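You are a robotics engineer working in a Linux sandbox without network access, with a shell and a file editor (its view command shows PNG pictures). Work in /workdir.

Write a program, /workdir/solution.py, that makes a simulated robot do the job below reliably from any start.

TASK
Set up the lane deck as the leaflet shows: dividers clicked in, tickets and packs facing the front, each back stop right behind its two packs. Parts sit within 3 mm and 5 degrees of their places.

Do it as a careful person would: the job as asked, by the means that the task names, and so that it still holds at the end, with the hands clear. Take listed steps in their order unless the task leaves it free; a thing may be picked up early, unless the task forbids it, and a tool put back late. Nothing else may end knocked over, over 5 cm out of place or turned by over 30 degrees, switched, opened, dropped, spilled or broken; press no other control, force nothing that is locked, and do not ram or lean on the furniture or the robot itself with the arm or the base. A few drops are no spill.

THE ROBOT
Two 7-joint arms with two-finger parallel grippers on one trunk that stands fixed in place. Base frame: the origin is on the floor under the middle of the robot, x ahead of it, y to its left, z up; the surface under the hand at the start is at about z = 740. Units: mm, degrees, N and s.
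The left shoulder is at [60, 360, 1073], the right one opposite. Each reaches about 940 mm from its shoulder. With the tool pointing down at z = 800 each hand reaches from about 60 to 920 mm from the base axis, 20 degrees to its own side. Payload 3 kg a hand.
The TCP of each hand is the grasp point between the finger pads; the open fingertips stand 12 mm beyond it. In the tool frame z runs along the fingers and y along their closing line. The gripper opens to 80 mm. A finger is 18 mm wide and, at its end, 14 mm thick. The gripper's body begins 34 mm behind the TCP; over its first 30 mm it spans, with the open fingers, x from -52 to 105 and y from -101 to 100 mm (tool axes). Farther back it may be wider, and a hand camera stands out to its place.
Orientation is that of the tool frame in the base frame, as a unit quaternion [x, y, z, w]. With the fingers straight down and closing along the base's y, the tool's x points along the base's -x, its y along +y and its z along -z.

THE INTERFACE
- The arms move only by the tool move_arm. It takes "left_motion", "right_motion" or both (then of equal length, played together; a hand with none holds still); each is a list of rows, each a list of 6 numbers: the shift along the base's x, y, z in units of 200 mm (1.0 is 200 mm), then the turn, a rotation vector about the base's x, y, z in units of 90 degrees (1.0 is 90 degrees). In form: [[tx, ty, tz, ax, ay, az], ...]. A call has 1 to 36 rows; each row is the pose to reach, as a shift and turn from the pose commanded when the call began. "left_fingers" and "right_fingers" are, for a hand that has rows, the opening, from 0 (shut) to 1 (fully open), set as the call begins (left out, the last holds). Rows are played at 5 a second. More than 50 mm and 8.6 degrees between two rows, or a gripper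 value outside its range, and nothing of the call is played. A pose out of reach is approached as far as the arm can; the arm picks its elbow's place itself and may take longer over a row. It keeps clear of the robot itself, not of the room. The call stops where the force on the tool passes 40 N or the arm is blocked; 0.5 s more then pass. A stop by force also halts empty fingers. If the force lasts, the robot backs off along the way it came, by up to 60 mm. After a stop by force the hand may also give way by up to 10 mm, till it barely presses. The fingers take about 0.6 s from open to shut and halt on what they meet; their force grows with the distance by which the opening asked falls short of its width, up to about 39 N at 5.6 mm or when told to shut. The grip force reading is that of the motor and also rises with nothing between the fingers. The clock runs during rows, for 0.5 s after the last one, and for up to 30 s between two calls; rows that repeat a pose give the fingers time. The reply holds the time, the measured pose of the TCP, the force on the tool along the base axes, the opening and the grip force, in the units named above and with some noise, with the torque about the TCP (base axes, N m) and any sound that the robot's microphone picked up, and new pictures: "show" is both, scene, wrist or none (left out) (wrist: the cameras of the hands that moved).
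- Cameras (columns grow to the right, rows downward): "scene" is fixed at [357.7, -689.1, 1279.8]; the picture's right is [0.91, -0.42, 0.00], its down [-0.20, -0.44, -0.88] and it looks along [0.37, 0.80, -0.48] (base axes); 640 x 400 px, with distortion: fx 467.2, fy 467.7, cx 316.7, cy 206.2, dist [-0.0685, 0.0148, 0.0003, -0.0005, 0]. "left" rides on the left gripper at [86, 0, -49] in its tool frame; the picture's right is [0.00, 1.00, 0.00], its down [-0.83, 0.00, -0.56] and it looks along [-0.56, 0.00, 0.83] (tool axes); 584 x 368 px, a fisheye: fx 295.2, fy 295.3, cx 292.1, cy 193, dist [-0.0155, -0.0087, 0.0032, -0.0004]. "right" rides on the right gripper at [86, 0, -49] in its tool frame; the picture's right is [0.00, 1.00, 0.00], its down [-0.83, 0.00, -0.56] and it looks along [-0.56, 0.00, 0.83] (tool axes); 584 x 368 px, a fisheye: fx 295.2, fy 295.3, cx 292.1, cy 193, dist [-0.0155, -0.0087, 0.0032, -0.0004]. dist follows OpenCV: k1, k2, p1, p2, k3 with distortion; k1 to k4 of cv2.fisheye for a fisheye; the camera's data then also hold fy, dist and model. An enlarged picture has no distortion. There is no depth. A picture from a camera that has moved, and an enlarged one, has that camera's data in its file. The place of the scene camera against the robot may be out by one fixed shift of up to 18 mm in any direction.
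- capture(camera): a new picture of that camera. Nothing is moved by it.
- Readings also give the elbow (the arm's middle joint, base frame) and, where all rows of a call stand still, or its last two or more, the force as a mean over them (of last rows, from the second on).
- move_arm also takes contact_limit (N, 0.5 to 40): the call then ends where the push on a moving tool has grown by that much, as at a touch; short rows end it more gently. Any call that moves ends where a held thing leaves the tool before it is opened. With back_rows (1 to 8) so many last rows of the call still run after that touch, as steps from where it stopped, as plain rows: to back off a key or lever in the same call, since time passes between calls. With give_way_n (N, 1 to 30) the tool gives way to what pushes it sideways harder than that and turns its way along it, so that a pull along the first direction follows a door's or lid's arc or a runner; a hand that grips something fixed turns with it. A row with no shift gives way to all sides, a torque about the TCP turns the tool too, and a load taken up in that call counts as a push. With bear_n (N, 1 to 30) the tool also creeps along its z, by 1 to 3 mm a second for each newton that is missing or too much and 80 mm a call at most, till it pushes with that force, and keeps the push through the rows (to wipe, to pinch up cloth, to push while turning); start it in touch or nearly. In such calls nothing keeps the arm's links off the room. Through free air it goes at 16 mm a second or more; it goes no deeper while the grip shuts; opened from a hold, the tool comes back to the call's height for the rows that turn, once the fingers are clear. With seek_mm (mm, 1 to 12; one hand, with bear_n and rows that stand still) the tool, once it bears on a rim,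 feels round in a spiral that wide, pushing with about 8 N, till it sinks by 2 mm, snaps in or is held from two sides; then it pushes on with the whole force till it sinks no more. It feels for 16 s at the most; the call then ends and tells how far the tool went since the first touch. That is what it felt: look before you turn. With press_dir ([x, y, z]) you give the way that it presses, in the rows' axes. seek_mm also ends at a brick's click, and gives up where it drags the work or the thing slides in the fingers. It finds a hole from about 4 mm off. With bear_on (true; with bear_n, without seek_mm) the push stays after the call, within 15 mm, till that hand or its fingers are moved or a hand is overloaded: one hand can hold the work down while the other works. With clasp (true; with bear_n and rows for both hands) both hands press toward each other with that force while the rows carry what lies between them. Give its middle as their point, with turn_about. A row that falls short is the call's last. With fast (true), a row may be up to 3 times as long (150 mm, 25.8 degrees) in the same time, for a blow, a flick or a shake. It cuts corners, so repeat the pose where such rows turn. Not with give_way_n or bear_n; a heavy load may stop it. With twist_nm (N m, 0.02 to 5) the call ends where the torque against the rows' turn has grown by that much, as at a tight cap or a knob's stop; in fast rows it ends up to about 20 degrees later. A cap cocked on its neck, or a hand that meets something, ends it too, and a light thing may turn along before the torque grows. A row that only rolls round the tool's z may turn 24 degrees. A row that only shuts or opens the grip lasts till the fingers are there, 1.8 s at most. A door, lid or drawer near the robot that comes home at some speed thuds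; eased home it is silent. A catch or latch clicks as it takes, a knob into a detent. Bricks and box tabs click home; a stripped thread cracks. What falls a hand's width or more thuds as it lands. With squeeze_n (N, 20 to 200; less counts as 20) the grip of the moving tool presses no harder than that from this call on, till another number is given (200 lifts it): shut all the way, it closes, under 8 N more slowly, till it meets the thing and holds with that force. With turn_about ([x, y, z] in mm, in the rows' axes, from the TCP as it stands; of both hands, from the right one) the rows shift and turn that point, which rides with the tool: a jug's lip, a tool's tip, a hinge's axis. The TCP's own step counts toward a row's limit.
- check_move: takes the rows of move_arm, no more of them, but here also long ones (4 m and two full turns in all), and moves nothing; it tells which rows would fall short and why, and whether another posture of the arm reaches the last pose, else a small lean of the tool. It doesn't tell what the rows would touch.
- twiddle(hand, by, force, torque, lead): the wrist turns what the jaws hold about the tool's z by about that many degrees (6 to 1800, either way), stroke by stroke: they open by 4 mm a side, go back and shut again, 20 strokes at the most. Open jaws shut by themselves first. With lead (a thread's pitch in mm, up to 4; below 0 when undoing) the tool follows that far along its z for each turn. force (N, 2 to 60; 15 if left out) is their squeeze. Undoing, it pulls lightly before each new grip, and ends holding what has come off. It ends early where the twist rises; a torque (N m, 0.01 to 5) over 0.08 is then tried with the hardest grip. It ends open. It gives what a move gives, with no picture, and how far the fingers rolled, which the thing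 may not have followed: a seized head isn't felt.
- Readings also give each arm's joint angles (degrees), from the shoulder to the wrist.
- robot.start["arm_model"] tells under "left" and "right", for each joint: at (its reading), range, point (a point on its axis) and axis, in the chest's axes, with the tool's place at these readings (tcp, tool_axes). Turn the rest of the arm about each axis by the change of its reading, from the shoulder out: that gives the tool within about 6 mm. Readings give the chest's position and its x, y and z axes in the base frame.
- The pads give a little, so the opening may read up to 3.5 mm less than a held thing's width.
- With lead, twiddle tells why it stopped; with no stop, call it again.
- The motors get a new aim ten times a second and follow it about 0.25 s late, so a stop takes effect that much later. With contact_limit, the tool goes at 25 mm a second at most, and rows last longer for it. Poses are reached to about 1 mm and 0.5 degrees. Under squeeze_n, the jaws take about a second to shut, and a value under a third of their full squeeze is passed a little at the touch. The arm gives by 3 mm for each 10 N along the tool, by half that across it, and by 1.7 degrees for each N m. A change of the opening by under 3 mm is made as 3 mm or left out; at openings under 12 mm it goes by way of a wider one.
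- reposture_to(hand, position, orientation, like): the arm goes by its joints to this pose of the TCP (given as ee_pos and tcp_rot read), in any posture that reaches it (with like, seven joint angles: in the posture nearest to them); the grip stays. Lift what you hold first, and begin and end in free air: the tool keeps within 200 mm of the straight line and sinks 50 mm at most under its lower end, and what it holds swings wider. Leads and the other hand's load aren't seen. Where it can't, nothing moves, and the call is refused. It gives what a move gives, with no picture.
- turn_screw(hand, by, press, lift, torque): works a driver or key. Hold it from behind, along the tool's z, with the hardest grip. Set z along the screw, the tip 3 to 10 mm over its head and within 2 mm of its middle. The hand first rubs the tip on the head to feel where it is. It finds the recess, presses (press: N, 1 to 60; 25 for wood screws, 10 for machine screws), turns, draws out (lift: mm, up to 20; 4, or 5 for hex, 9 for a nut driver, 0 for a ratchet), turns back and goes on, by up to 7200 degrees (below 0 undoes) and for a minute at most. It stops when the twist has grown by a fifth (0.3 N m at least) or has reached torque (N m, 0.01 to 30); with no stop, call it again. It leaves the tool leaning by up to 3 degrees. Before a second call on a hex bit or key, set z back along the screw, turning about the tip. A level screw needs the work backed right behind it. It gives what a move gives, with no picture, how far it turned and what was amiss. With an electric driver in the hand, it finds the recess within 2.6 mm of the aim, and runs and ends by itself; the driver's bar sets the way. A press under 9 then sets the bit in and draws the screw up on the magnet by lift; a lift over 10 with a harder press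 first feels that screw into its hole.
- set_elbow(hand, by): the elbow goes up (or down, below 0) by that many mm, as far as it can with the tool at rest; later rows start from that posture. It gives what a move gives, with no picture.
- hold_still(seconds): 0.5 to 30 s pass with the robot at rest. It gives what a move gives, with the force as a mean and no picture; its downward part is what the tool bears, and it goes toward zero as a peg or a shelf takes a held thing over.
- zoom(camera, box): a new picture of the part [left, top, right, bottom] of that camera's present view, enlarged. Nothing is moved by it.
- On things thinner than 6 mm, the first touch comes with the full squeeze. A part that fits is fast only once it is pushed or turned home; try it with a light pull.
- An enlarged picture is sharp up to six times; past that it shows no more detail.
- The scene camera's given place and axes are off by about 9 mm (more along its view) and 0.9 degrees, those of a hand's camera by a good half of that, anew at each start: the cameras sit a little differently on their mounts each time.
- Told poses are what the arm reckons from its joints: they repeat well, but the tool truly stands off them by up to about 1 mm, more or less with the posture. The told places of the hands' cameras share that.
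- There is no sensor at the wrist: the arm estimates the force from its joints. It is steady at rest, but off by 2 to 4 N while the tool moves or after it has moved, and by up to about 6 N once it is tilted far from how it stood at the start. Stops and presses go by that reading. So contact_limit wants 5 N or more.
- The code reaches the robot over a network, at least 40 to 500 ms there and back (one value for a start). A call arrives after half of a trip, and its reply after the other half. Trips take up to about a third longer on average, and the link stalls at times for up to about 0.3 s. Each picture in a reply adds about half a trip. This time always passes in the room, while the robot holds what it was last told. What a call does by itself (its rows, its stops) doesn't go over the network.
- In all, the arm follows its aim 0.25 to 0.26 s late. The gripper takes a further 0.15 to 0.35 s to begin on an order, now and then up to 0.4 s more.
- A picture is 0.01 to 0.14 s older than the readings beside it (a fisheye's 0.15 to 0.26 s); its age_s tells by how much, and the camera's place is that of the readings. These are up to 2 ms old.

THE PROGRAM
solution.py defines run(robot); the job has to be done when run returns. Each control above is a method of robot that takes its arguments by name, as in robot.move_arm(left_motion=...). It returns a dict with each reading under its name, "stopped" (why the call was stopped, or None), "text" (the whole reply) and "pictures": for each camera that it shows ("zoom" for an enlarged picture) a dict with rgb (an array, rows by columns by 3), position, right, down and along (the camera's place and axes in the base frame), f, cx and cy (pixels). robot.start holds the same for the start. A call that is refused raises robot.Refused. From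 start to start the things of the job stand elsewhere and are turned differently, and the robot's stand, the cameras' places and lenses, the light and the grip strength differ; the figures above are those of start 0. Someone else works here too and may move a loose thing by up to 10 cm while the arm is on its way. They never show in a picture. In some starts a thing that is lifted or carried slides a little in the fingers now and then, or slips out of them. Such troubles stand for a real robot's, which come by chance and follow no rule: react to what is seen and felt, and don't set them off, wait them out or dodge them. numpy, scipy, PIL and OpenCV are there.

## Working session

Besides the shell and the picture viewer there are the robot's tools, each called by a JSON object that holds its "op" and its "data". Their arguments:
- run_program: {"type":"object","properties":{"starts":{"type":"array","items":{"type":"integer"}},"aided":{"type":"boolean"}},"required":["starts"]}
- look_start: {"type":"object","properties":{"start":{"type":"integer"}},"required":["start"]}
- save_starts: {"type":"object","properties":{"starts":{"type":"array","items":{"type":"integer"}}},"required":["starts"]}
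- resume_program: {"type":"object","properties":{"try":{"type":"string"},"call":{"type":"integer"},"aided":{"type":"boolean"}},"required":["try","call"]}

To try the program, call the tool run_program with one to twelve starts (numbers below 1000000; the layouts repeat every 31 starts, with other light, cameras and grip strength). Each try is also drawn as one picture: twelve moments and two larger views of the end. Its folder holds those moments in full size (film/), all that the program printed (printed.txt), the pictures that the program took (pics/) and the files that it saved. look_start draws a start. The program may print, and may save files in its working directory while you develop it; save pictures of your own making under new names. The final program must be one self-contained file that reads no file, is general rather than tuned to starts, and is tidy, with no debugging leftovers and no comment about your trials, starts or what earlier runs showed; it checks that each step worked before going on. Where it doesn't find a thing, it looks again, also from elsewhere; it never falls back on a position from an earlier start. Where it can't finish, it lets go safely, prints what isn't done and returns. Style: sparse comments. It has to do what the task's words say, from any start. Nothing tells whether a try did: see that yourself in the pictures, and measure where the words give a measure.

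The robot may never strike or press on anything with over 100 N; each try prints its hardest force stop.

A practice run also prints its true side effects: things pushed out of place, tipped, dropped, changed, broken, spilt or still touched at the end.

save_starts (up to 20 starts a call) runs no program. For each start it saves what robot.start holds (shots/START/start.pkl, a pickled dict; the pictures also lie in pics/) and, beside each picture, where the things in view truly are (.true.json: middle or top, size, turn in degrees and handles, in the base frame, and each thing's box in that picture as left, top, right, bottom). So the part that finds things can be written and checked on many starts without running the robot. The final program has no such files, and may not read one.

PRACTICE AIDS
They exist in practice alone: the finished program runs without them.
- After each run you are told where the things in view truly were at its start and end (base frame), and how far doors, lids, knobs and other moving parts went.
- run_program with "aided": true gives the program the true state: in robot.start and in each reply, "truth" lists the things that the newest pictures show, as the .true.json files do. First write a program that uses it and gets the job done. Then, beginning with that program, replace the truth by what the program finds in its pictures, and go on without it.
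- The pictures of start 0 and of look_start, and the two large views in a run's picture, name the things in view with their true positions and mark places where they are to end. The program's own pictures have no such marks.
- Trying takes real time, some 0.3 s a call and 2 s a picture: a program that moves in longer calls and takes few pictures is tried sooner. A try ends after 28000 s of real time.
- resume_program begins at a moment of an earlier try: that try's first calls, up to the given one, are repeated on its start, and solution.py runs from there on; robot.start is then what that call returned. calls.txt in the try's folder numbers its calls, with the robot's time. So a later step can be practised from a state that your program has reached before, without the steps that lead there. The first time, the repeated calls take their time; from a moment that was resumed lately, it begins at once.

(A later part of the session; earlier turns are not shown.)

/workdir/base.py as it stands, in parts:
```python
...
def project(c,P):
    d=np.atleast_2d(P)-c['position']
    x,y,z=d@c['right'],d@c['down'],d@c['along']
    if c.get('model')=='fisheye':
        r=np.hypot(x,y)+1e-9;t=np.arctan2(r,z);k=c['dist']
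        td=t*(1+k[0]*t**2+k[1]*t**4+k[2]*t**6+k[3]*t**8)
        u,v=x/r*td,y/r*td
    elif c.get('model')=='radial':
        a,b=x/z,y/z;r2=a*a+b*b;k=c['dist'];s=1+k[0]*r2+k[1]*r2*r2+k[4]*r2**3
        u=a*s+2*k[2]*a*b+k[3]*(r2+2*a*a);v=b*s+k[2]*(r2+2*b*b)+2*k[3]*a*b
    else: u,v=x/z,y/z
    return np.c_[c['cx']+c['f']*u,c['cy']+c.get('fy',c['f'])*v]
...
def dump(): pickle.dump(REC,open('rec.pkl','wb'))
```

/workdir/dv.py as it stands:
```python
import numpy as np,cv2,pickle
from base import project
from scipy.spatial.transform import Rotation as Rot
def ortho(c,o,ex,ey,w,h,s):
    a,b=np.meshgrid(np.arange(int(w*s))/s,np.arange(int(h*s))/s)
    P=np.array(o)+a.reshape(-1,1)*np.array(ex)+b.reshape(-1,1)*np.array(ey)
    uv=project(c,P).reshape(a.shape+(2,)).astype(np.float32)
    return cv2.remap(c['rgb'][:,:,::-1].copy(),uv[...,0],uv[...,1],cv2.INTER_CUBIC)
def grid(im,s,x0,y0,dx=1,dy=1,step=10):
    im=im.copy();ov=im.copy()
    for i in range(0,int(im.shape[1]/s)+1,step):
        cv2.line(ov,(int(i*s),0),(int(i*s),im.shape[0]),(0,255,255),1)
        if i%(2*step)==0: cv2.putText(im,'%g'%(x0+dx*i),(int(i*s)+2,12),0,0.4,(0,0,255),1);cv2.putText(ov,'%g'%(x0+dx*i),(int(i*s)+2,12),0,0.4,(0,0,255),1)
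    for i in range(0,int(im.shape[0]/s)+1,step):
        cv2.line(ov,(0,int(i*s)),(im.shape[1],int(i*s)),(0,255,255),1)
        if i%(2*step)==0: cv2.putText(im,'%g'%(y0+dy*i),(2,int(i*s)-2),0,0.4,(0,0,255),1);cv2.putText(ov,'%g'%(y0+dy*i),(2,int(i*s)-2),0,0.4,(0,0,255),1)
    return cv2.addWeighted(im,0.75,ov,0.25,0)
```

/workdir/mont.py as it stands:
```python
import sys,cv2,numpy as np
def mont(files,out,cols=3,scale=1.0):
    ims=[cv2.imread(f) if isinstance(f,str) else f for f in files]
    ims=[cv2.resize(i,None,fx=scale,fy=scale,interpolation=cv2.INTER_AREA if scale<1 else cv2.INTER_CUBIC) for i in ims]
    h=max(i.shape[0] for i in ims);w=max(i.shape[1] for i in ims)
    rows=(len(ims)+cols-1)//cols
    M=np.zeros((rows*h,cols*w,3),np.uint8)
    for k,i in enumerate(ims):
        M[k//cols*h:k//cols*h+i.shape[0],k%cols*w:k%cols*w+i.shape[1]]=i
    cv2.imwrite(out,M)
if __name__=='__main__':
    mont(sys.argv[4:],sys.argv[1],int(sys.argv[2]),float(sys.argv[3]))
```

View /workdir/v/a.png

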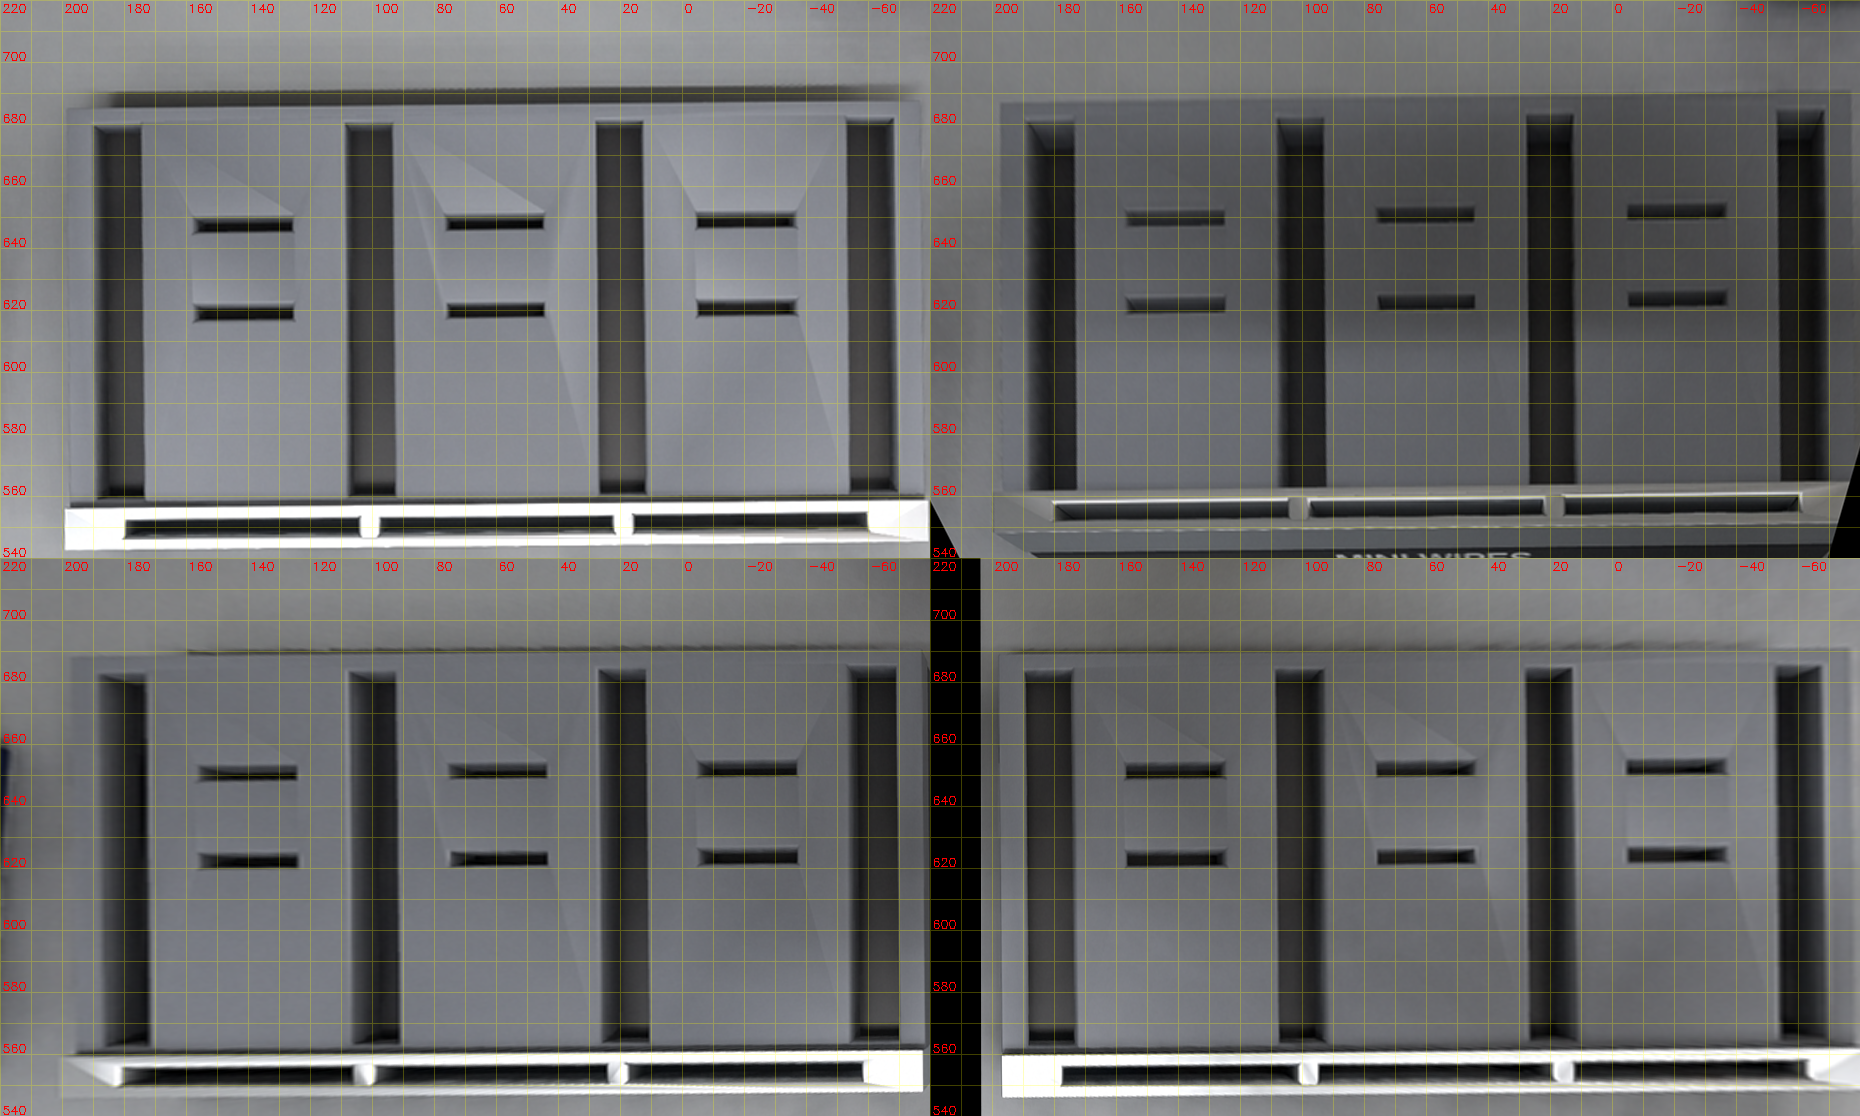

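```bash
cd /workdir; cat > fitdeck.py <<'E'
from dv import *
import sys
from scipy.optimize import least_squares
from scipy.ndimage import map_coordinates,gaussian_filter1d
def corr(c,cal):
    R=np.array([c['right'],c['down'],c['along']]);u,_,vt=np.linalg.svd(R);R=u@vt
    p=c['position']+R.T@cal[:3];R=Rot.from_rotvec(np.radians(cal[3:6])).as_matrix()@R
    d=dict(c);d.update(position=p,right=R[0],down=R[1],along=R[2]);return d
names='p gw gl s1 s2 sl sw fx fl fw rh'.split()
g0=np.array([80.5,7.6,59.8,0.3,28.5,15.6,2.4,-68.5,37,2.6,4.])
def rect(cx,cy,hx,hy,z,nx,ny,tag):
    out=[]
    for sgn in (1,-1):
        for k in range(ny):
            a,b=[-1+2*(k+e)/ny for e in (0,1)];m=max(hy-1.5,hy*.5)
            out.append([cx+sgn*hx,cy+a*m,z,cx+sgn*hx,cy+b*m,z,sgn,0,0,tag])
        for k in range(nx):
            a,b=[-1+2*(k+e)/nx for e in (0,1)];m=max(hx-1.5,hx*.5)
            out.append([cx+a*m,cy+sgn*hy,z,cx+b*m,cy+sgn*hy,z,0,sgn,0,tag+1])
    return out
def model(g):
    p,gw,gl,s1,s2,sl,sw,fx,fl,fw,rh=g;S=[]
    for i in (-1.5,-.5,.5,1.5):
        r=rect(0,i*p,gl,gw,0,8,1,0);S+=[x for x in r if x[6]>=0]
    for i in (-1,0,1):
        S+=rect(s1,i*p,sw,sl,0,1,2,2)+rect(s2,i*p,sw,sl,0,1,2,2)+rect(fx,i*p,fw,fl,rh,1,5,4)
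    return np.array(S)
def place(P,d): return Rot.from_euler('z',d[3],degrees=True).apply(P)+d[:3]
def edges(c,A,B,N,rad):
    g=c['rgb'].astype(np.float32).mean(2)
    a,b=project(c,A),project(c,B);m=project(c,(A+B)/2);t=b-a;L=np.linalg.norm(t,axis=1,keepdims=True);t/=L
    n=np.c_[-t[:,1],t[:,0]];n*=np.sign(((project(c,(A+B)/2+N*.1)-m)*n).sum(1))[:,None]
    s=np.arange(-rad-2,rad+2.01,.5);u=np.linspace(-.5,.5,9)
    Q=m[:,None,None]+(b-a)[:,None,None]*u[None,None,:,None]+n[:,None,None]*s[None,:,None,None]
    ok=((Q>1)&(Q<582)).all((1,2,3))
    pr=map_coordinates(g,[Q[...,1],Q[...,0]],order=1).mean(2)
    G=gaussian_filter1d(pr,1.6,axis=1,order=1)[:,3:-3]*2;s=s[3:-3]
    k=np.clip(G.argmax(1),1,len(s)-2);i=np.arange(len(k));y0,y1,y2=G[i,k-1],G[i,k],G[i,k+1]
    ok&=(y1>2.5)&(y1>=y0)&(y1>=y2)
    off=s[k]+.25*(y0-y2)/(y0-2*y1+y2-1e-9)
    return m+n*off[:,None],n,ok
if __name__=='__main__':
    R=[r for r in pickle.load(open('rec0.pkl','rb')) if r['tag']=='deck']
    vid=np.cumsum([i==0 or r['full'] is not R[i-1]['full'] for i,r in enumerate(R)])-1;nv=vid.max()+1
    x=np.r_[622.5,60.5,762,.6,np.zeros(12),g0,np.zeros(nv*6)]
    def cam(x,k):
        r=R[k];cal=x[4:10] if r['side']=='right' else x[10:16]
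        return corr(r['zoom'],cal+x[27+vid[k]*6:33+vid[k]*6])
    for it,rad in enumerate([5,4,3,2,1.5,1.2,1.,1.]):
        M=model(x[16:27]);obs=[]
        for k,r in enumerate(R):
            c=cam(x,k);sc=c['f']/np.dot(x[:3]-c['position'],c['along'])
            q,n,ok=edges(c,place(M[:,:3],x),place(M[:,3:6],x),place(M[:,6:9],x)-x[:3],max(2,rad*sc))
            if it<3: ok&=M[:,9]<2 if it<2 else True
            obs.append((q,n,ok,sc))
        pv=0.01 if it<5 else 0.3
        def res(x):
            M=model(x[16:27]);P=place((M[:,:3]+M[:,3:6])/2,x)
            o=[(((project(cam(x,k),P)-q)*n).sum(1)/sc)[ok]/.15 for k,(q,n,ok,sc) in enumerate(obs)]
            return np.concatenate(o+[(x[16:27]-g0)/(0.01 if it<2 else 3),x[27:]/np.tile([pv]*3+[pv*.2]*3,nv)])
        so=least_squares(res,x,loss='soft_l1',max_nfev=8);x=so.x
        print(it,np.median(abs(so.fun[:-11-nv*6]))*.15,x[:16].round(2),dict(zip(names,x[16:27].round(2).tolist())))
    print(x[27:].reshape(-1,6).round(2))
    pickle.dump(x,open('deckfit.pkl','wb'))
E
time python3 fitdeck.py
```

```text
0 0.3885089727202887 [ 6.2254e+02  6.0380e+01  7.6221e+02  5.8000e-01  0.0000e+00 -1.0000e-02
  4.0000e-02  7.0000e-02  1.0000e-02 -6.0000e-02  5.0000e-02 -9.0000e-02
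  4.0000e-02 -4.1000e-01 -2.6000e-01  7.0000e-02] {'p': 80.71, 'gw': 7.6, 'gl': 59.82, 's1': 0.3, 's2': 28.5, 'sl': 15.6, 'sw': 2.4, 'fx': -68.5, 'fl': 37.0, 'fw': 2.6, 'rh': 4.0}
1 0.31335124698762595 [ 6.2257e+02  6.0320e+01  7.6235e+02  5.4000e-01 -1.0000e-02 -1.0000e-02
  2.0000e-02  9.0000e-02  1.0000e-02 -1.0000e-01  1.1000e-01 -2.1000e-01
  9.0000e-02 -1.0500e+00 -4.9000e-01  1.0000e-01] {'p': 80.79, 'gw': 7.61, 'gl': 59.84, 's1': 0.3, 's2': 28.5, 'sl': 15.6, 'sw': 2.4, 'fx': -68.5, 'fl': 37.0, 'fw': 2.6, 'rh': 4.0}
2 0.3173319827323263 [ 6.2265e+02  6.0050e+01  7.6276e+02  5.0000e-01 -8.0000e-02 -1.0000e-01
 -1.8000e-01  1.6000e-01 -4.0000e-02 -1.1000e-01  1.2000e-01 -2.8000e-01
  3.5000e-01 -1.2600e+00 -4.8000e-01  1.0000e-01] {'p': 80.85, 'gw': 7.62, 'gl': 59.9, 's1': 0.28, 's2': 28.56, 'sl': 15.69, 'sw': 2.35, 'fx': -68.53, 'fl': 37.04, 'fw': 2.69, 'rh': 4.18}
3 0.2485926109889508 [ 6.2286e+02  5.9790e+01  7.6333e+02  3.8000e-01 -2.5000e-01 -1.8000e-01
 -7.1000e-01  2.5000e-01  5.0000e-02 -2.5000e-01  1.9000e-01 -3.8000e-01
  9.9000e-01 -1.2400e+00 -4.2000e-01  6.0000e-02] {'p': 80.87, 'gw': 7.61, 'gl': 60.08, 's1': 0.28, 's2': 28.62, 'sl': 15.75, 'sw': 2.31, 'fx': -68.56, 'fl': 37.09, 'fw': 2.75, 'rh': 4.39}
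4 0.20049163092365432 [ 6.2313e+02  5.9330e+01  7.6453e+02  1.6000e-01 -4.9000e-01  6.0000e-02
 -1.5300e+00  3.9000e-01  3.0000e-02 -4.8000e-01  4.5000e-01 -9.4000e-01
  2.0500e+00 -9.5000e-01 -3.2000e-01 -1.0000e-01] {'p': 80.82, 'gw': 7.59, 'gl': 60.5, 's1': 0.2, 's2': 28.55, 'sl': 15.76, 'sw': 2.29, 'fx': -68.56, 'fl': 37.15, 'fw': 2.74, 'rh': 4.58}
5 0.1339209167631277 [ 6.2259e+02  5.9180e+01  7.6687e+02 -0.0000e+00 -4.0000e-02  2.4800e+00
 -1.3200e+00  2.0000e-01  1.7000e-01 -5.7000e-01  2.0200e+00 -2.4600e+00
  3.5400e+00 -2.4000e-01 -1.0000e-02 -2.0000e-01] {'p': 80.21, 'gw': 7.53, 'gl': 61.19, 's1': 1.1, 's2': 29.23, 'sl': 15.62, 'sw': 2.26, 'fx': -67.0, 'fl': 36.82, 'fw': 2.74, 'rh': 4.07}
6 0.13195126059302226 [ 6.2256e+02  5.9100e+01  7.6737e+02  4.0000e-02 -1.7000e-01  2.6900e+00
 -1.2900e+00  2.1000e-01  1.5000e-01 -5.4000e-01  1.8600e+00 -2.5400e+00
  3.6200e+00 -1.7000e-01 -3.0000e-02 -1.6000e-01] {'p': 80.08, 'gw': 7.52, 'gl': 61.08, 's1': 1.06, 's2': 29.13, 'sl': 15.59, 'sw': 2.26, 'fx': -66.94, 'fl': 36.76, 'fw': 2.75, 'rh': 4.02}
7 0.13407396260018997 [ 6.2262e+02  5.9090e+01  7.6759e+02  6.0000e-02 -2.5000e-01  2.8000e+00
 -1.2200e+00  2.1000e-01  1.3000e-01 -5.2000e-01  1.7700e+00 -2.4300e+00
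  3.6600e+00 -1.5000e-01 -4.0000e-02 -1.4000e-01] {'p': 80.01, 'gw': 7.52, 'gl': 60.96, 's1': 0.99, 's2': 29.04, 'sl': 15.57, 'sw': 2.25, 'fx': -66.97, 'fl': 36.73, 'fw': 2.77, 'rh': 4.02}
[[ 0.47  0.06 -0.03 -0.01  0.05  0.05]
 [-0.01 -0.    0.07  0.04 -0.01 -0.02]
 [-0.14  0.44  0.34 -0.    0.02 -0.04]
 [-0.05 -0.21 -0.12  0.01  0.04  0.02]
 [-0.23 -0.12 -0.29 -0.01 -0.02  0.03]
 [-0.14  0.59  0.01 -0.03 -0.05 -0.06]
 [ 0.33  0.19  0.08 -0.07 -0.05  0.01]
 [-0.56 -0.34  0.31  0.03 -0.02  0.02]
 [ 0.69 -0.35 -0.41  0.02  0.04 -0.01]
 [-0.41  0.29  0.04  0.07 -0.09 -0.  ]
 [ 0.23 -0.13 -0.14  0.06 -0.01 -0.01]
 [ 0.09 -0.12 -0.52 -0.02  0.09 -0.02]
 [ 0.27  0.11 -0.12 -0.    0.08 -0.01]
 [ 0.18  0.18  0.19  0.06  0.18  0.05]
 [-0.51  0.06 -0.42 -0.11 -0.12 -0.04]
 [-0.08 -0.41  0.21 -0.06 -0.01  0.02]
 [-0.18 -0.62  0.72 -0.01  0.03  0.03]
 [ 0.12  0.43  0.09 -0.01 -0.12 -0.01]]
real	0m15.745s
user	0m22.103s
sys	0m0.176s
```

```bash
cd /workdir; cat >> dv.py <<'E'
np.set_printoptions(suppress=True,linewidth=170,precision=2)
def gn(res,x,iters=3,robust=None,eps=1e-3):
    for _ in range(iters):
        r=res(x);J=np.array([(res(x+eps*e)-r)/eps for e in np.eye(len(x))]).T
        w=np.ones(len(r))
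        dx=np.zeros(len(x))
        for _ in range(4):
            rr=r+J@dx
            w[:robust]=1/(1+(rr[:robust]/2)**2)
            dx=np.linalg.solve(J.T@(J*w[:,None])+1e-9*np.eye(len(x)),-J.T@(w*r))
        x=x+dx
    return x,res(x)
E
python3 - <<'E'
import re
s=open('fitdeck.py').read()
s=s.replace("so=least_squares(res,x,loss='soft_l1',max_nfev=8);x=so.x","x,fun=gn(res,x,2,-11-nv*6)").replace('so.fun','fun')
s=s.replace("x=np.r_[622.5,60.5,762,.6,np.zeros(12),g0,np.zeros(nv*6)]","x=pickle.load(open('deckfit.pkl','rb'))")
s=s.replace("[5,4,3,2,1.5,1.2,1.,1.]","[1.2,1.,1.]").replace("if it<3: ok","if 0: ok").replace("pv=0.01 if it<5 else 0.3","pv=.3").replace("(0.01 if it<2 else 3)","10").replace("print(x[27:].reshape(-1,6).round(2))","print(x[27:].reshape(-1,6).std(0))")
open('fitdeck.py','w').write(s)
E
python3 fitdeck.py; python3 - <<'E'
from fitdeck import *
from mont import mont
R=pickle.load(open('rec0.pkl','rb'));x=pickle.load(open('deckfit.pkl','rb'))
def C(i): return corr(R[i]['zoom'],x[4:10] if R[i]['side']=='right' else x[10:16])
def o(i,org,ex,ey,w,h,s): return ortho(C(i),place(np.array(org,float),x),place(np.array(ex,float),x)-x[:3],place(np.array(ey,float),x)-x[:3],w,h,s)
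s=9
ims=[grid(o(30,[-30,145,0],[0,-1,0],[-1,0,0],70,60,s),s,145,-30,-1,-1,5),grid(o(30,[-30,145,4],[0,-1,0],[-1,0,0],70,60,s),s,145,-30,-1,-1,5),grid(o(2,[80,145,0],[0,-1,0],[-1,0,0],70,60,s),s,145,80,-1,-1,5),
grid(o(44,[-20,137,20],[-1,0,0],[0,0,-1],70,60,s),s,-20,20,-1,-1,5),grid(o(38,[-30,145,0],[0,-1,0],[-1,0,0],70,60,s),s,145,-30,-1,-1,5),grid(cv2.convertScaleAbs(o(14,[80,145,0],[0,-1,0],[-1,0,0],70,60,s),alpha=1.5),s,145,80,-1,-1,5)]
mont(ims,'v/a.png',3)
E
```

```text
0 0.1298845634309941 [623.4   59.09 767.53   0.07  -0.24   2.87  -1.1    0.19   0.12  -0.52   1.72  -2.47   3.82  -0.16  -0.04  -0.14] {'p': 79.99, 'gw': 7.52, 'gl': 60.1, 's1': 0.16, 's2': 28.19, 'sl': 15.56, 'sw': 2.25, 'fx': -67.74, 'fl': 36.72, 'fw': 2.75, 'rh': 4.04}
1 0.12864189937528808 [623.75  59.09 767.52   0.07  -0.24   2.89  -1.13   0.18   0.12  -0.52   1.71  -2.45   3.78  -0.17  -0.04  -0.14] {'p': 80.0, 'gw': 7.52, 'gl': 59.76, 's1': -0.18, 's2': 27.85, 'sl': 15.56, 'sw': 2.25, 'fx': -68.09, 'fl': 36.72, 'fw': 2.74, 'rh': 4.04}
2 0.1288000020417846 [623.35  59.09 767.54   0.07  -0.25   2.91  -1.14   0.18   0.12  -0.52   1.72  -2.43   3.77  -0.17  -0.04  -0.14] {'p': 79.99, 'gw': 7.51, 'gl': 60.17, 's1': 0.22, 's2': 28.26, 'sl': 15.56, 'sw': 2.25, 'fx': -67.68, 'fl': 36.72, 'fw': 2.74, 'rh': 4.04}
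[0.26 0.28 0.28 0.05 0.06 0.03]
```

View /workdir/v/a.png

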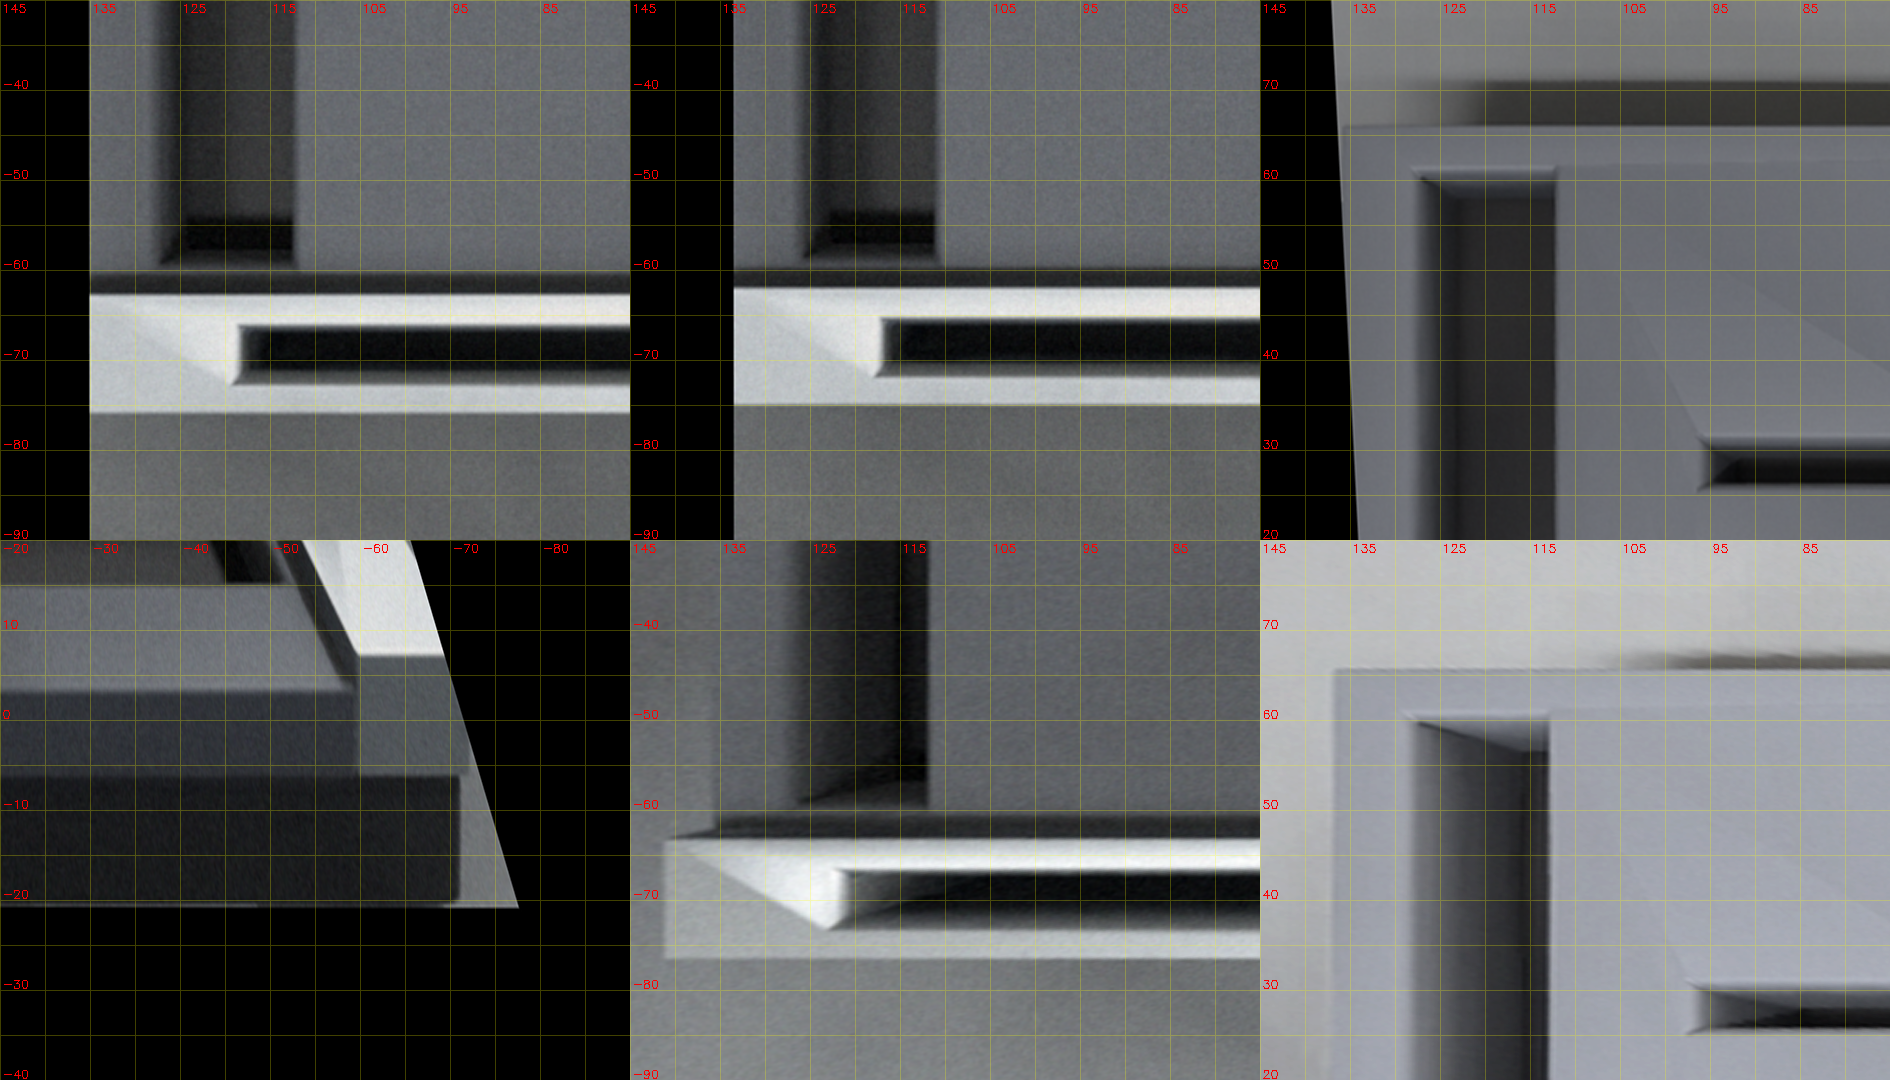

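```bash
cd /workdir; mkdir -p src; cat > src/a_core.py <<'E'
"""Sets up the lane deck: dividers, price fences, two rows of packs, back stops."""
import cv2
import numpy as np
from scipy.ndimage import gaussian_filter1d, map_coordinates
from scipy.spatial import ConvexHull
from scipy.spatial.transform import Rotation

# Poses are 4x4 matrices in the base frame; mm, degrees, N.
UP = np.array([0.0, 0.0, 1.0])
FINGERS_DOWN = np.diag([-1.0, 1.0, -1.0, 1.0])
TIP = 12.0


class Trouble(Exception):
    """A step did not work."""


def shift(x=0.0, y=0.0, z=0.0):
    T = np.eye(4)
    T[:3, 3] = x, y, z
    return T


def turn(x=0.0, y=0.0, z=0.0):
    T = np.eye(4)
    T[:3, :3] = cv2.Rodrigues(np.radians([x, y, z]))[0]
    return T


def twist(v):
    return shift(*v[:3]) @ turn(*v[3:6])


def inv(T):
    U = np.eye(4)
    U[:3, :3] = T[:3, :3].T
    U[:3, 3] = -T[:3, :3].T @ T[:3, 3]
    return U


def carry(T, points):
    return np.asarray(points, float) @ T[:3, :3].T + T[:3, 3]


def rotvec(T):
    return Rotation.from_matrix(T[:3, :3]).as_rotvec(degrees=True)


def apart(A, B):
    return np.linalg.norm(A[:3, 3] - B[:3, 3]), np.linalg.norm(rotvec(inv(A) @ B))


def heading(v):
    return np.degrees(np.arctan2(v[1], v[0]))


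def wrap(angle, middle=0.0):
    return (angle - middle + 180.0) % 360.0 - 180.0 + middle


def unit(v):
    return v / (np.linalg.norm(v, axis=-1, keepdims=True) + 1e-12)


def tool(point, yaw, pitch=0.0):
    """Fingers down; at yaw 0 the camera looks along +x, and pitch tips its view down."""
    return shift(*point) @ turn(z=yaw) @ turn(y=pitch) @ FINGERS_DOWN


def at_height(T, z):
    return shift(z=z - T[2, 3]) @ T


def solve(residuals, x, rounds=2):
    """Gauss-Newton; residuals(x) gives (measurements, priors), the former weighted robustly."""
    for _ in range(rounds):
        n = len(residuals(x)[0])
        r = np.concatenate(residuals(x))
        J = np.array([np.concatenate(residuals(x + 1e-3 * e)) - r for e in np.eye(len(x))]).T / 1e-3
        step, w = np.zeros(len(x)), np.ones(len(r))
        for softness in (8.0, 4.0, 2.0, 2.0):
            w[:n] = 1.0 / (1.0 + ((r + J @ step)[:n] / softness) ** 2)
            step = np.linalg.solve(J.T @ (J * w[:, None]) + 1e-9 * np.eye(len(x)), -J.T @ (w * r))
        x = x + step
    return x


def told_pose(picture):
    T = shift(*picture["position"])
    u, _, vt = np.linalg.svd(np.array([picture["right"], picture["down"], picture["along"]], float).T)
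    T[:3, :3] = u @ vt
    return T


def lens(picture, local):
    """Pixels of points given in the camera's own axes."""
    x, y, z = local[..., 0], local[..., 1], local[..., 2]
    if picture.get("model") == "fisheye":
        r = np.hypot(x, y) + 1e-9
        t = np.minimum(np.arctan2(r, z), 1.5)
        k = picture["dist"]
        s = t * (1 + t * t * (k[0] + t * t * (k[1] + t * t * (k[2] + t * t * k[3])))) / r
    else:
        s = 1.0 / np.maximum(z, 1.0)
    return np.stack([picture["cx"] + picture["f"] * x * s,
                     picture["cy"] + picture.get("fy", picture["f"]) * y * s], -1)
E
cat > src/c_hand.py <<'E'


class Hand:
    """One arm with its gripper and camera."""

    def __init__(self, robot, side):
        self.robot, self.side = robot, side
        self.sign = 1.0 if side == "left" else -1.0
        self.read(robot.start)
        self.aim = self.pose
        self.optics = robot.start["pictures"][side]
        self.mount = inv(self.pose) @ told_pose(self.optics)
        self.skew = np.zeros(6)
        self.opening = self.gap

    def read(self, reply):
        self.reply = reply
        self.pose = shift(*reply[self.side + "_ee_pos"])
        self.pose[:3, :3] = Rotation.from_quat(reply[self.side + "_tcp_rot"]).as_matrix()
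        self.gap = reply[self.side + "_finger_gap"]
        self.force = np.array(reply.get(self.side + "_mean force", reply[self.side + "_contact_force"]))

    def yaw_of(self, T):
        """Yaw of a tool pose, unwound into the range that the wrist can turn through."""
        return wrap(heading(T[:3, 1]) - 90.0, -70.0 * self.sign)

    def path(self, start, goal, step):
        a, b = self.yaw_of(start), self.yaw_of(goal)
        lean_a, lean_b = turn(z=-a) @ start, turn(z=-b) @ goal
        lean = rotvec(lean_b @ inv(lean_a))
        way = goal[:3, 3] - start[:3, 3]
        n = int(max(1, np.ceil(np.linalg.norm(way) / step),
                    np.ceil(np.hypot(b - a, np.linalg.norm(lean)) / min(7.0, step / 3))))
        shares = np.arange(1, n + 1) / n
        if n > 1:
            shares = np.r_[0.4 / n, shares[:-1], 1 - 0.4 / n, 1.0]
        poses = []
        for s in shares:
            T = turn(z=a + s * (b - a)) @ turn(*(s * lean)) @ lean_a
            T[:3, 3] = start[:3, 3] + s * way
            poses.append(T)
        return poses

    def rows(self, poses):
        return [[*((T[:3, 3] - self.aim[:3, 3]) / 200.0).tolist(), *(rotvec(T @ inv(self.aim)) / 90.0).tolist()]
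                for T in poses]

    def play(self, poses, opening=None, **options):
        """One call of move_arm; gives the reason why it stopped, if it did."""
        options[self.side + "_motion"] = self.rows(poses)
        if opening is not None:
            self.opening = opening
            options[self.side + "_fingers"] = float(np.clip(opening / 80.0, 0.0, 1.0))
        self.read(self.robot.move_arm(**options))
        off, askew = apart(self.pose, poses[-1])
        self.aim = self.pose if self.reply["stopped"] or off > 1.5 or askew > 1.0 else poses[-1]
        return self.reply["stopped"]

    def move(self, *goals, step=40.0, rest=1, **options):
        poses = []
        for goal in goals:
            poses += self.path(poses[-1] if poses else self.aim, goal, step)
        poses += poses[-1:] * rest
        while poses:
            n = 0
            while n < min(36, len(poses)) and apart(self.aim, poses[n])[1] < 160.0:
                n += 1
            stopped = self.play(poses[:max(n, 1)], **options)
            if stopped:
                return stopped
            poses = poses[max(n, 1):]
        return None

    def fingers(self, opening, rest=5, **options):
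        return self.play([self.aim] * rest, opening=opening, **options)

    def viewpoint(self, target, distance, yaw, slant):
        """Tool pose whose camera faces the target, slant degrees off the vertical."""
        along = (tool((0, 0, 0), 0.0) @ self.mount)[:3, 2]
        T = tool((0, 0, 0), yaw, np.degrees(np.arctan2(along[0], -along[2])) - slant)
        camera = T @ self.mount
        return shift(*(np.asarray(target) - distance * camera[:3, 2] - camera[:3, 3])) @ T

    def look(self, points=None):
        """A whole picture, or an enlarged one that takes in the given points."""
        if points is None:
            return View(self.robot.capture(camera=self.side)["pictures"][self.side], self)
        height, width = self.optics["rgb"].shape[:2]
        uv = lens(self.optics, carry(inv(self.pose @ self.mount @ twist(self.skew)), points))
        low = np.clip(uv.min(0) - 6, 0, [width - 40, height - 40])
        high = np.clip(uv.max(0) + 6, low + 40, [width, height])
        box = [int(v) for v in (*low, *high)]
        return View(self.robot.zoom(camera=self.side, box=box)["pictures"]["zoom"], self)
E
cat > src/b_view.py <<'E'


class View:
    """A picture from a hand's camera."""

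    def __init__(self, picture, hand):
        self.picture, self.hand = picture, hand
        self.told = told_pose(picture)
        self.size = np.array(picture["rgb"].shape[1::-1])
E
cat > dev_rec.py <<'E'


import pickle as _pk
REC=[]
TAG=['']
_look=Hand.look
def _rlook(self,points=None):
    v=_look(self,points)
    REC.append(dict(tag=TAG[0],side=self.side,pic=v.picture,pose=self.pose.copy(),gap=self.gap,skew=self.skew.copy(),mount=self.mount,truth=self.reply.get('truth')))
    return v
Hand.look=_rlook
def dump(): _pk.dump(REC,open('rec.pkl','wb'))
def cube(c,h): return np.array(c)+h*np.array([[i,j,k] for i in (-1,1) for j in (-1,1) for k in (-1,1)])
E
cat > exp.py <<'E'
def run(robot):
    L,R=Hand(robot,'left'),Hand(robot,'right')
    L.skew=np.array([1.72,-2.43,3.77,0,0,0])
    def go(h,T):
        s=h.move(T); print(h.side,np.round(apart(h.pose,T),2),s,h.reply[h.side+'_joint angles'])
    print({k:v for k,v in robot.check_move(right_motion=R.rows([tool([950,65,1000],0,34)])).items()})
    go(L,tool([500,450,1080],0))
    TAG[0]='leaf'
    go(R,R.viewpoint([905,-245,812],260,0,60))
    R.look(); R.look(cube([905,-245,812],35))
    go(R,R.viewpoint([905,-245,812],330,25,45)); R.look()
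    for name,c in (('peach',[478,-200,768]),('violet',[697,-318,768]),('aloe',[624,-177,768])):
        TAG[0]=name
        for az,el in [(-70,50),(-35,25),(0,50),(35,50),(70,15),(100,50),(135,35),(165,55),(200,25)]:
            go(R,R.viewpoint(c,240,az,el)); R.look(cube(c,32))
        go(R,tool([560,-250,1000],70))
    TAG[0]='grip'
    go(L,tool([600,250,930],0))
    go(R,R.viewpoint([600,250,960],480,90,80)); R.look(cube([600,250,980],90));R.look(cube([600,250,935],30))
    go(L,tool([600,250,930],-90)); R.look(cube([600,250,980],90)); R.look(cube([600,250,935],40))
    L.fingers(10); print(L.reply['text']); R.look(cube([600,250,935],30)); L.look()
    for d in ([.3,0,0],[.3,0,0],[0,.5,0],[0,.5,0],[-1,0,0],[0,-1,0],[0,0,-1],[0,0,-20],[0,0,20]):
        L.move(shift(*d)@L.aim); print(d,np.round(L.pose[:3,3]-L.aim[:3,3],2),np.round(rotvec(L.pose@inv(L.aim)),2),L.force)
    dump()
E
cat src/*.py dev_rec.py exp.py > solution.py
```

```text
(no output)
```

{"op": "run_program", "data": {"starts": [0], "aided": true}}

```text
start 0: the program ran to its end; ended at 126 s after 83 calls; force stops 0; side effects: none; picture: runs/008_start0/film.png
truly, at the start (base frame, mm): aloe price fence middle [775.0, 365.0, 766.0], turned -54.0 degrees; back stop middle [807.0, 252.0, 788.0], turned -54.0 degrees; aloe mini wipes pack middle [624.0, -177.0, 768.0], turned -116.0 degrees; aloe mini wipes pack middle [820.0, -167.0, 768.0], turned -66.0 degrees; peach price fence middle [807.0, 388.0, 766.0], turned -54.0 degrees; back stop middle [839.0, 276.0, 788.0], turned -54.0 degrees; peach mini wipes pack middle [687.0, -170.0, 768.0], turned -86.0 degrees; peach mini wipes pack middle [478.0, -200.0, 768.0], turned -54.0 degrees; violet price fence middle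 [742.0, 341.0, 766.0], turned -54.0 degrees; back stop middle [872.0, 299.0, 788.0], turned -54.0 degrees; violet mini wipes pack middle [761.0, -79.0, 768.0], turned -92.0 degrees; violet mini wipes pack middle [697.0, -318.0, 768.0], turned -85.0 degrees; lane divider middle [610.0, 270.0, 766.0], turned -96.0 degrees; lane divider middle [599.0, 311.0, 766.0], turned -86.0 degrees; lane divider middle [607.0, 358.0, 766.0], turned -82.0 degrees; lane divider middle [608.0, 427.0, 766.0], turned -62.0 degrees
truly, at the end (base frame, mm): aloe price fence middle [775.0, 365.0, 766.0], turned -54.0 degrees; back stop middle [807.0, 252.0, 788.0], turned -54.0 degrees; aloe mini wipes pack middle [624.0, -177.0, 768.0], turned -116.0 degrees; aloe mini wipes pack middle [820.0, -167.0, 768.0], turned -66.0 degrees; peach price fence middle [807.0, 388.0, 766.0], turned -54.0 degrees; back stop middle [839.0, 276.0, 788.0], turned -54.0 degrees; peach mini wipes pack middle [687.0, -170.0, 768.0], turned -86.0 degrees; peach mini wipes pack middle [478.0, -200.0, 768.0], turned -54.0 degrees; violet price fence middle [742.0, 341.0, 766.0], turned -54.0 degrees; back stop middle [872.0, 299.0, 788.0], turned -54.0 degrees; violet mini wipes pack middle [761.0, -79.0, 768.0], turned -92.0 degrees; violet mini wipes pack middle [697.0, -318.0, 768.0], turned -85.0 degrees; lane divider middle [610.0, 270.0, 766.0], turned -96.0 degrees; lane divider middle [599.0, 311.0, 766.0], turned -86.0 degrees; lane divider middle [607.0, 358.0, 766.0], turned -82.0 degrees; lane divider middle [608.0, 427.0, 766.0], turned -62.0 degrees
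4, 72.7, -17.7, 26.7, 21.3, 101.9, -168.4]
right [1.33 0.3 ] None [17.5, 26.4, -14.5, 108.1, 13.7, 38.3, -205.2]
right [1.46 0.23] None [44.2, -1.0, -31.8, 130.9, -0.5, 49.7, -57.4]
right [1.94 0.43] None [71.8, 31.0, -44.5, 114.6, 7.5, 45.6, 95.9]
right [0.71 0.24] None [46.7, 21.3, -30.3, 115.0, 22.4, 54.4, 38.2]
right [1.14 0.39] None [56.1, 8.0, -34.2, 144.9, -6.4, 14.3, 28.8]
right [1.1  0.16] None [32.6, 6.8, -15.5, 144.3, 25.5, 15.5, -41.5]
right [0.84 0.21] None [40.1, 25.9, -20.0, 105.3, -6.6, 63.2, -45.4]
right [0.6  0.25] None [12.4, 20.7, -6.4, 117.6, 25.7, 45.8, -112.4]
right [1.   0.08] None [18.7, 22.6, -5.3, 111.5, 3.7, 46.5, -123.8]
right [1.04 0.15] None [10.1, 46.1, 1.2, 73.7, 8.2, 79.1, -156.8]
right [0.64 0.44] None [12.1, 18.6, 6.0, 119.7, -2.9, 32.3, -180.3]
right [0.73 0.12] None [18.9, -1.2, -6.5, 131.0, -0.1, 50.1, -57.5]
left [0.51 0.16] None [4.3, 11.6, 7.3, 126.3, -2.1, 42.1, 13.1]
right [0.66 0.19] None [19.3, 3.9, -6.8, 120.1, 55.3, 59.1, -108.9]
left [0.37 0.16] None [-4.6, 12.0, 16.3, 126.3, -5.1, 42.3, -74.8]
time_s: 116.7
left_ee_pos: [599.7, 249.9, 930.2]
left_tcp_rot: [0.706, 0.708, 0.001, -0.001]
left_contact_force: [-0.3, 1.3, -0.3]
left_mean force: [-0.34, 1.33, -0.31]
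left_wrist_torque: [-0.05, -0.01, 0.0]
left_finger_gap: 9.2
left_gripper_force: 0.1
left_joint angles: [-4.6, 12.0, 16.3, 126.3, -5.1, 42.3, -74.8]
left_elbow: [205.1, 348.0, 1366.0]
right_ee_pos: [598.8, -128.3, 1072.0]
right_tcp_rot: [0.652, -0.651, -0.275, -0.274]
right_contact_force: [-1.5, -1.9, -2.0]
right_mean force: [-1.42, -1.92, -2.08]
right_wrist_torque: [0.14, -0.12, -0.32]
right_finger_gap: 79.9
right_gripper_force: 0.0
right_joint angles: [19.3, 3.8, -6.8, 120.1, 55.2, 59.1, -108.9]
right_elbow: [160.0, -335.1, 1383.0]
left joints allow a turn about the tool's z of: [140.0, -200.0]
chest position: [-0.2, 0.0, 1073.1]
chest axes: [[1.0, 0.0, 0.0], [0.0, 1.0, 0.0], [0.0, 0.0, 1.0]]
[0.3, 0, 0] [-0.6 -0.1  0.2] [0.16 0.   0.16] [-0.4  1.4 -0.3]
[0.3, 0, 0] [-0.9 -0.1  0.2] [0.16 0.   0.16] [-0.4  1.4 -0.3]
[0, 0.5, 0] [-0.1  0.3  0. ] [0.16 0.   0.16] [ 0.9  1.  -1.3]
[0, 0.5, 0] [-0.1 -0.3  0. ] [0.16 0.   0.16] [ 1.   1.  -1.3]
[-1, 0, 0] [-0.3  0.4  0.1] [ 0.08 -0.08  0.16] [ 0.3  0.5 -0.7]
[0, -1, 0] [-0.5  0.4  0.1] [0.16 0.   0.16] [ 0.1  0.6 -0.4]
[0, 0, -1] [-0.6  0.5  0. ] [0.16 0.   0.16] [ 0.6  0.8 -0.4]
[0, 0, -20] [-0.1  0.2  0.1] [0.16 0.   0.16] [-0.4  0.5  0.2]
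[0, 0, 20] [-0.2  0.1 -0.2] [ 0.08 -0.08  0.16] [-0.4  1.2  0.2]
```

```bash
cd /workdir; d=$(ls -d runs/* | tail -1); head -c 1800 $d/printed.txt; cp $d/rec.pkl rec1.pkl
```

```text
{'stopped': None, 'text': 'right hand would fall short: row 1 (row 1: the arm is stretched; short by 261.0 mm and 19.0 degrees; no clear posture reaches the last pose from here)', 'right hand would fall short': 'row 1 (row 1: the arm is stretched; short by 261.0 mm and 19.0 degrees; no clear posture reaches the last pose from here)', 'truth': [{'name': 'aloe price fence', 'centre': [775.0, 365.0, 766.0], 'size': [72.0, 4.0, 40.0], 'yaw': -54.0, 'tilt': 0, 'foot_top_z': [746.0, 786.0]}, {'name': 'back stop', 'centre': [807.0, 252.0, 788.0], 'size': [46.0, 4.0, 84.0], 'yaw': -54.0, 'tilt': 0, 'foot_top_z': [746.0, 830.0]}, {'name': 'aloe mini wipes pack', 'centre': [624.0, -177.0, 768.0], 'size': [72.0, 26.0, 56.0], 'yaw': -116.0, 'tilt': 0, 'foot_top_z': [740.0, 796.0]}, {'name': 'aloe mini wipes pack', 'centre': [820.0, -167.0, 768.0], 'size': [72.0, 26.0, 56.0], 'yaw': -66.0, 'tilt': 0, 'foot_top_z': [740.0, 796.0]}, {'name': 'peach price fence', 'centre': [807.0, 388.0, 766.0], 'size': [72.0, 4.0, 40.0], 'yaw': -54.0, 'tilt': 0, 'foot_top_z': [746.0, 786.0]}, {'name': 'back stop', 'centre': [839.0, 276.0, 788.0], 'size': [46.0, 4.0, 84.0], 'yaw': -54.0, 'tilt': 0, 'foot_top_z': [746.0, 830.0]}, {'name': 'peach mini wipes pack', 'centre': [687.0, -170.0, 768.0], 'size': [72.0, 26.0, 56.0], 'yaw': -86.0, 'tilt': 0, 'foot_top_z': [740.0, 796.0]}, {'name': 'peach mini wipes pack', 'centre': [478.0, -200.0, 768.0], 'size': [72.0, 26.0, 56.0], 'yaw': -54.0, 'tilt': 0, 'foot_top_z': [740.0, 796.0]}, {'name': 'violet price fence', 'centre': [742.0, 341.0, 766.0], 'size': [72.0, 4.0, 40.0], 'yaw':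 -54.0, 'tilt': 0, 'foot_top_z': [746.0, 786.0]}, {'name': 'back stop', 'centre': [872.0, 299.0, 788.0], 'size': [46.0, 4.0, 84.0], 'yaw': -54.0, 'tilt': 0, 'foot_top_z': [746.0, 830.
```

```bash
cd /workdir; grep -v truth runs/008_start0/printed.txt | head -24 | cut -c1-100; python3 - <<'E'
import pickle,cv2,numpy as np
from mont import mont
R=pickle.load(open('rec1.pkl','rb'))
ims=[]
for i,r in enumerate(R):
    if r['tag'] in('leaf','grip'):
        im=cv2.rotate(r['pic']['rgb'][:,:,::-1].copy(),cv2.ROTATE_180)
        cv2.putText(im,str(i),(5,40),0,1.3,(0,255,255),3);ims.append(im)
mont(ims,'v/a.png',3,1)
E
```

```text
left [0.58 0.16] None [-6.8, -17.5, -4.5, 136.2, -1.5, 61.1, -10.3]
right [0.6  0.24] None [10.9, 30.7, -2.1, 104.9, -9.3, 19.3, 17.4]
right [0.49 0.07] None [-5.3, 28.3, 10.9, 90.6, -1.7, 51.4, -20.3]
right [0.58 0.23] None [122.0, 41.2, -82.6, 140.3, 37.2, 46.5, 80.4]
right [0.45 0.16] None [122.1, 14.0, -99.8, 144.1, 29.8, 47.7, 34.3]
right [0.86 0.2 ] None [154.2, 24.9, -110.8, 167.1, 51.1, 15.7, -4.9]
right [0.75 0.17] None [147.6, 24.0, -117.9, 165.6, 68.9, 24.1, -68.3]
right [0.33 0.32] None [109.0, 31.0, -83.9, 135.6, 20.0, 56.9, -61.3]
right [0.48 0.38] None [114.6, -0.7, -108.1, 147.3, 25.8, 36.3, -114.7]
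right [0.45 0.25] None [124.6, -4.7, -110.0, 142.2, -6.1, 36.9, -115.5]
right [0.6  0.27] None [137.5, -37.4, -121.3, 115.3, -22.9, 65.1, -135.9]
right [0.83 0.03] None [104.1, -16.5, -87.0, 147.0, -34.5, 28.8, -154.5]
right [0.42 0.17] None [82.9, -3.0, -70.1, 130.9, -4.0, 50.3, -54.8]
right [0.76 0.08] None [76.2, 55.2, -69.4, 110.3, 45.2, 52.7, 58.2]
right [0.62 0.24] None [52.4, 42.1, -58.4, 101.8, 43.6, 69.3, 12.7]
right [0.73 0.18] None [66.7, 24.3, -57.9, 134.7, 47.5, 22.5, -28.7]
right [0.64 0.16] None [44.2, 20.5, -44.7, 129.7, 48.8, 30.5, -73.9]
right [0.32 0.24] None [49.6, 41.3, -49.8, 97.8, 14.8, 62.2, -72.4]
right [0.64 0.33] None [17.2, 35.6, -29.0, 97.5, 36.6, 61.0, -128.8]
right [0.95 0.08] None [25.0, 34.8, -28.9, 96.8, 20.7, 54.3, -146.9]
right [1.74 0.31] None [4.4, 72.7, -17.7, 26.7, 21.3, 101.9, -168.4]
right [1.33 0.3 ] None [17.5, 26.4, -14.5, 108.1, 13.7, 38.3, -205.2]
right [1.46 0.23] None [44.2, -1.0, -31.8, 130.9, -0.5, 49.7, -57.4]
right [1.94 0.43] None [71.8, 31.0, -44.5, 114.6, 7.5, 45.6, 95.9]
```

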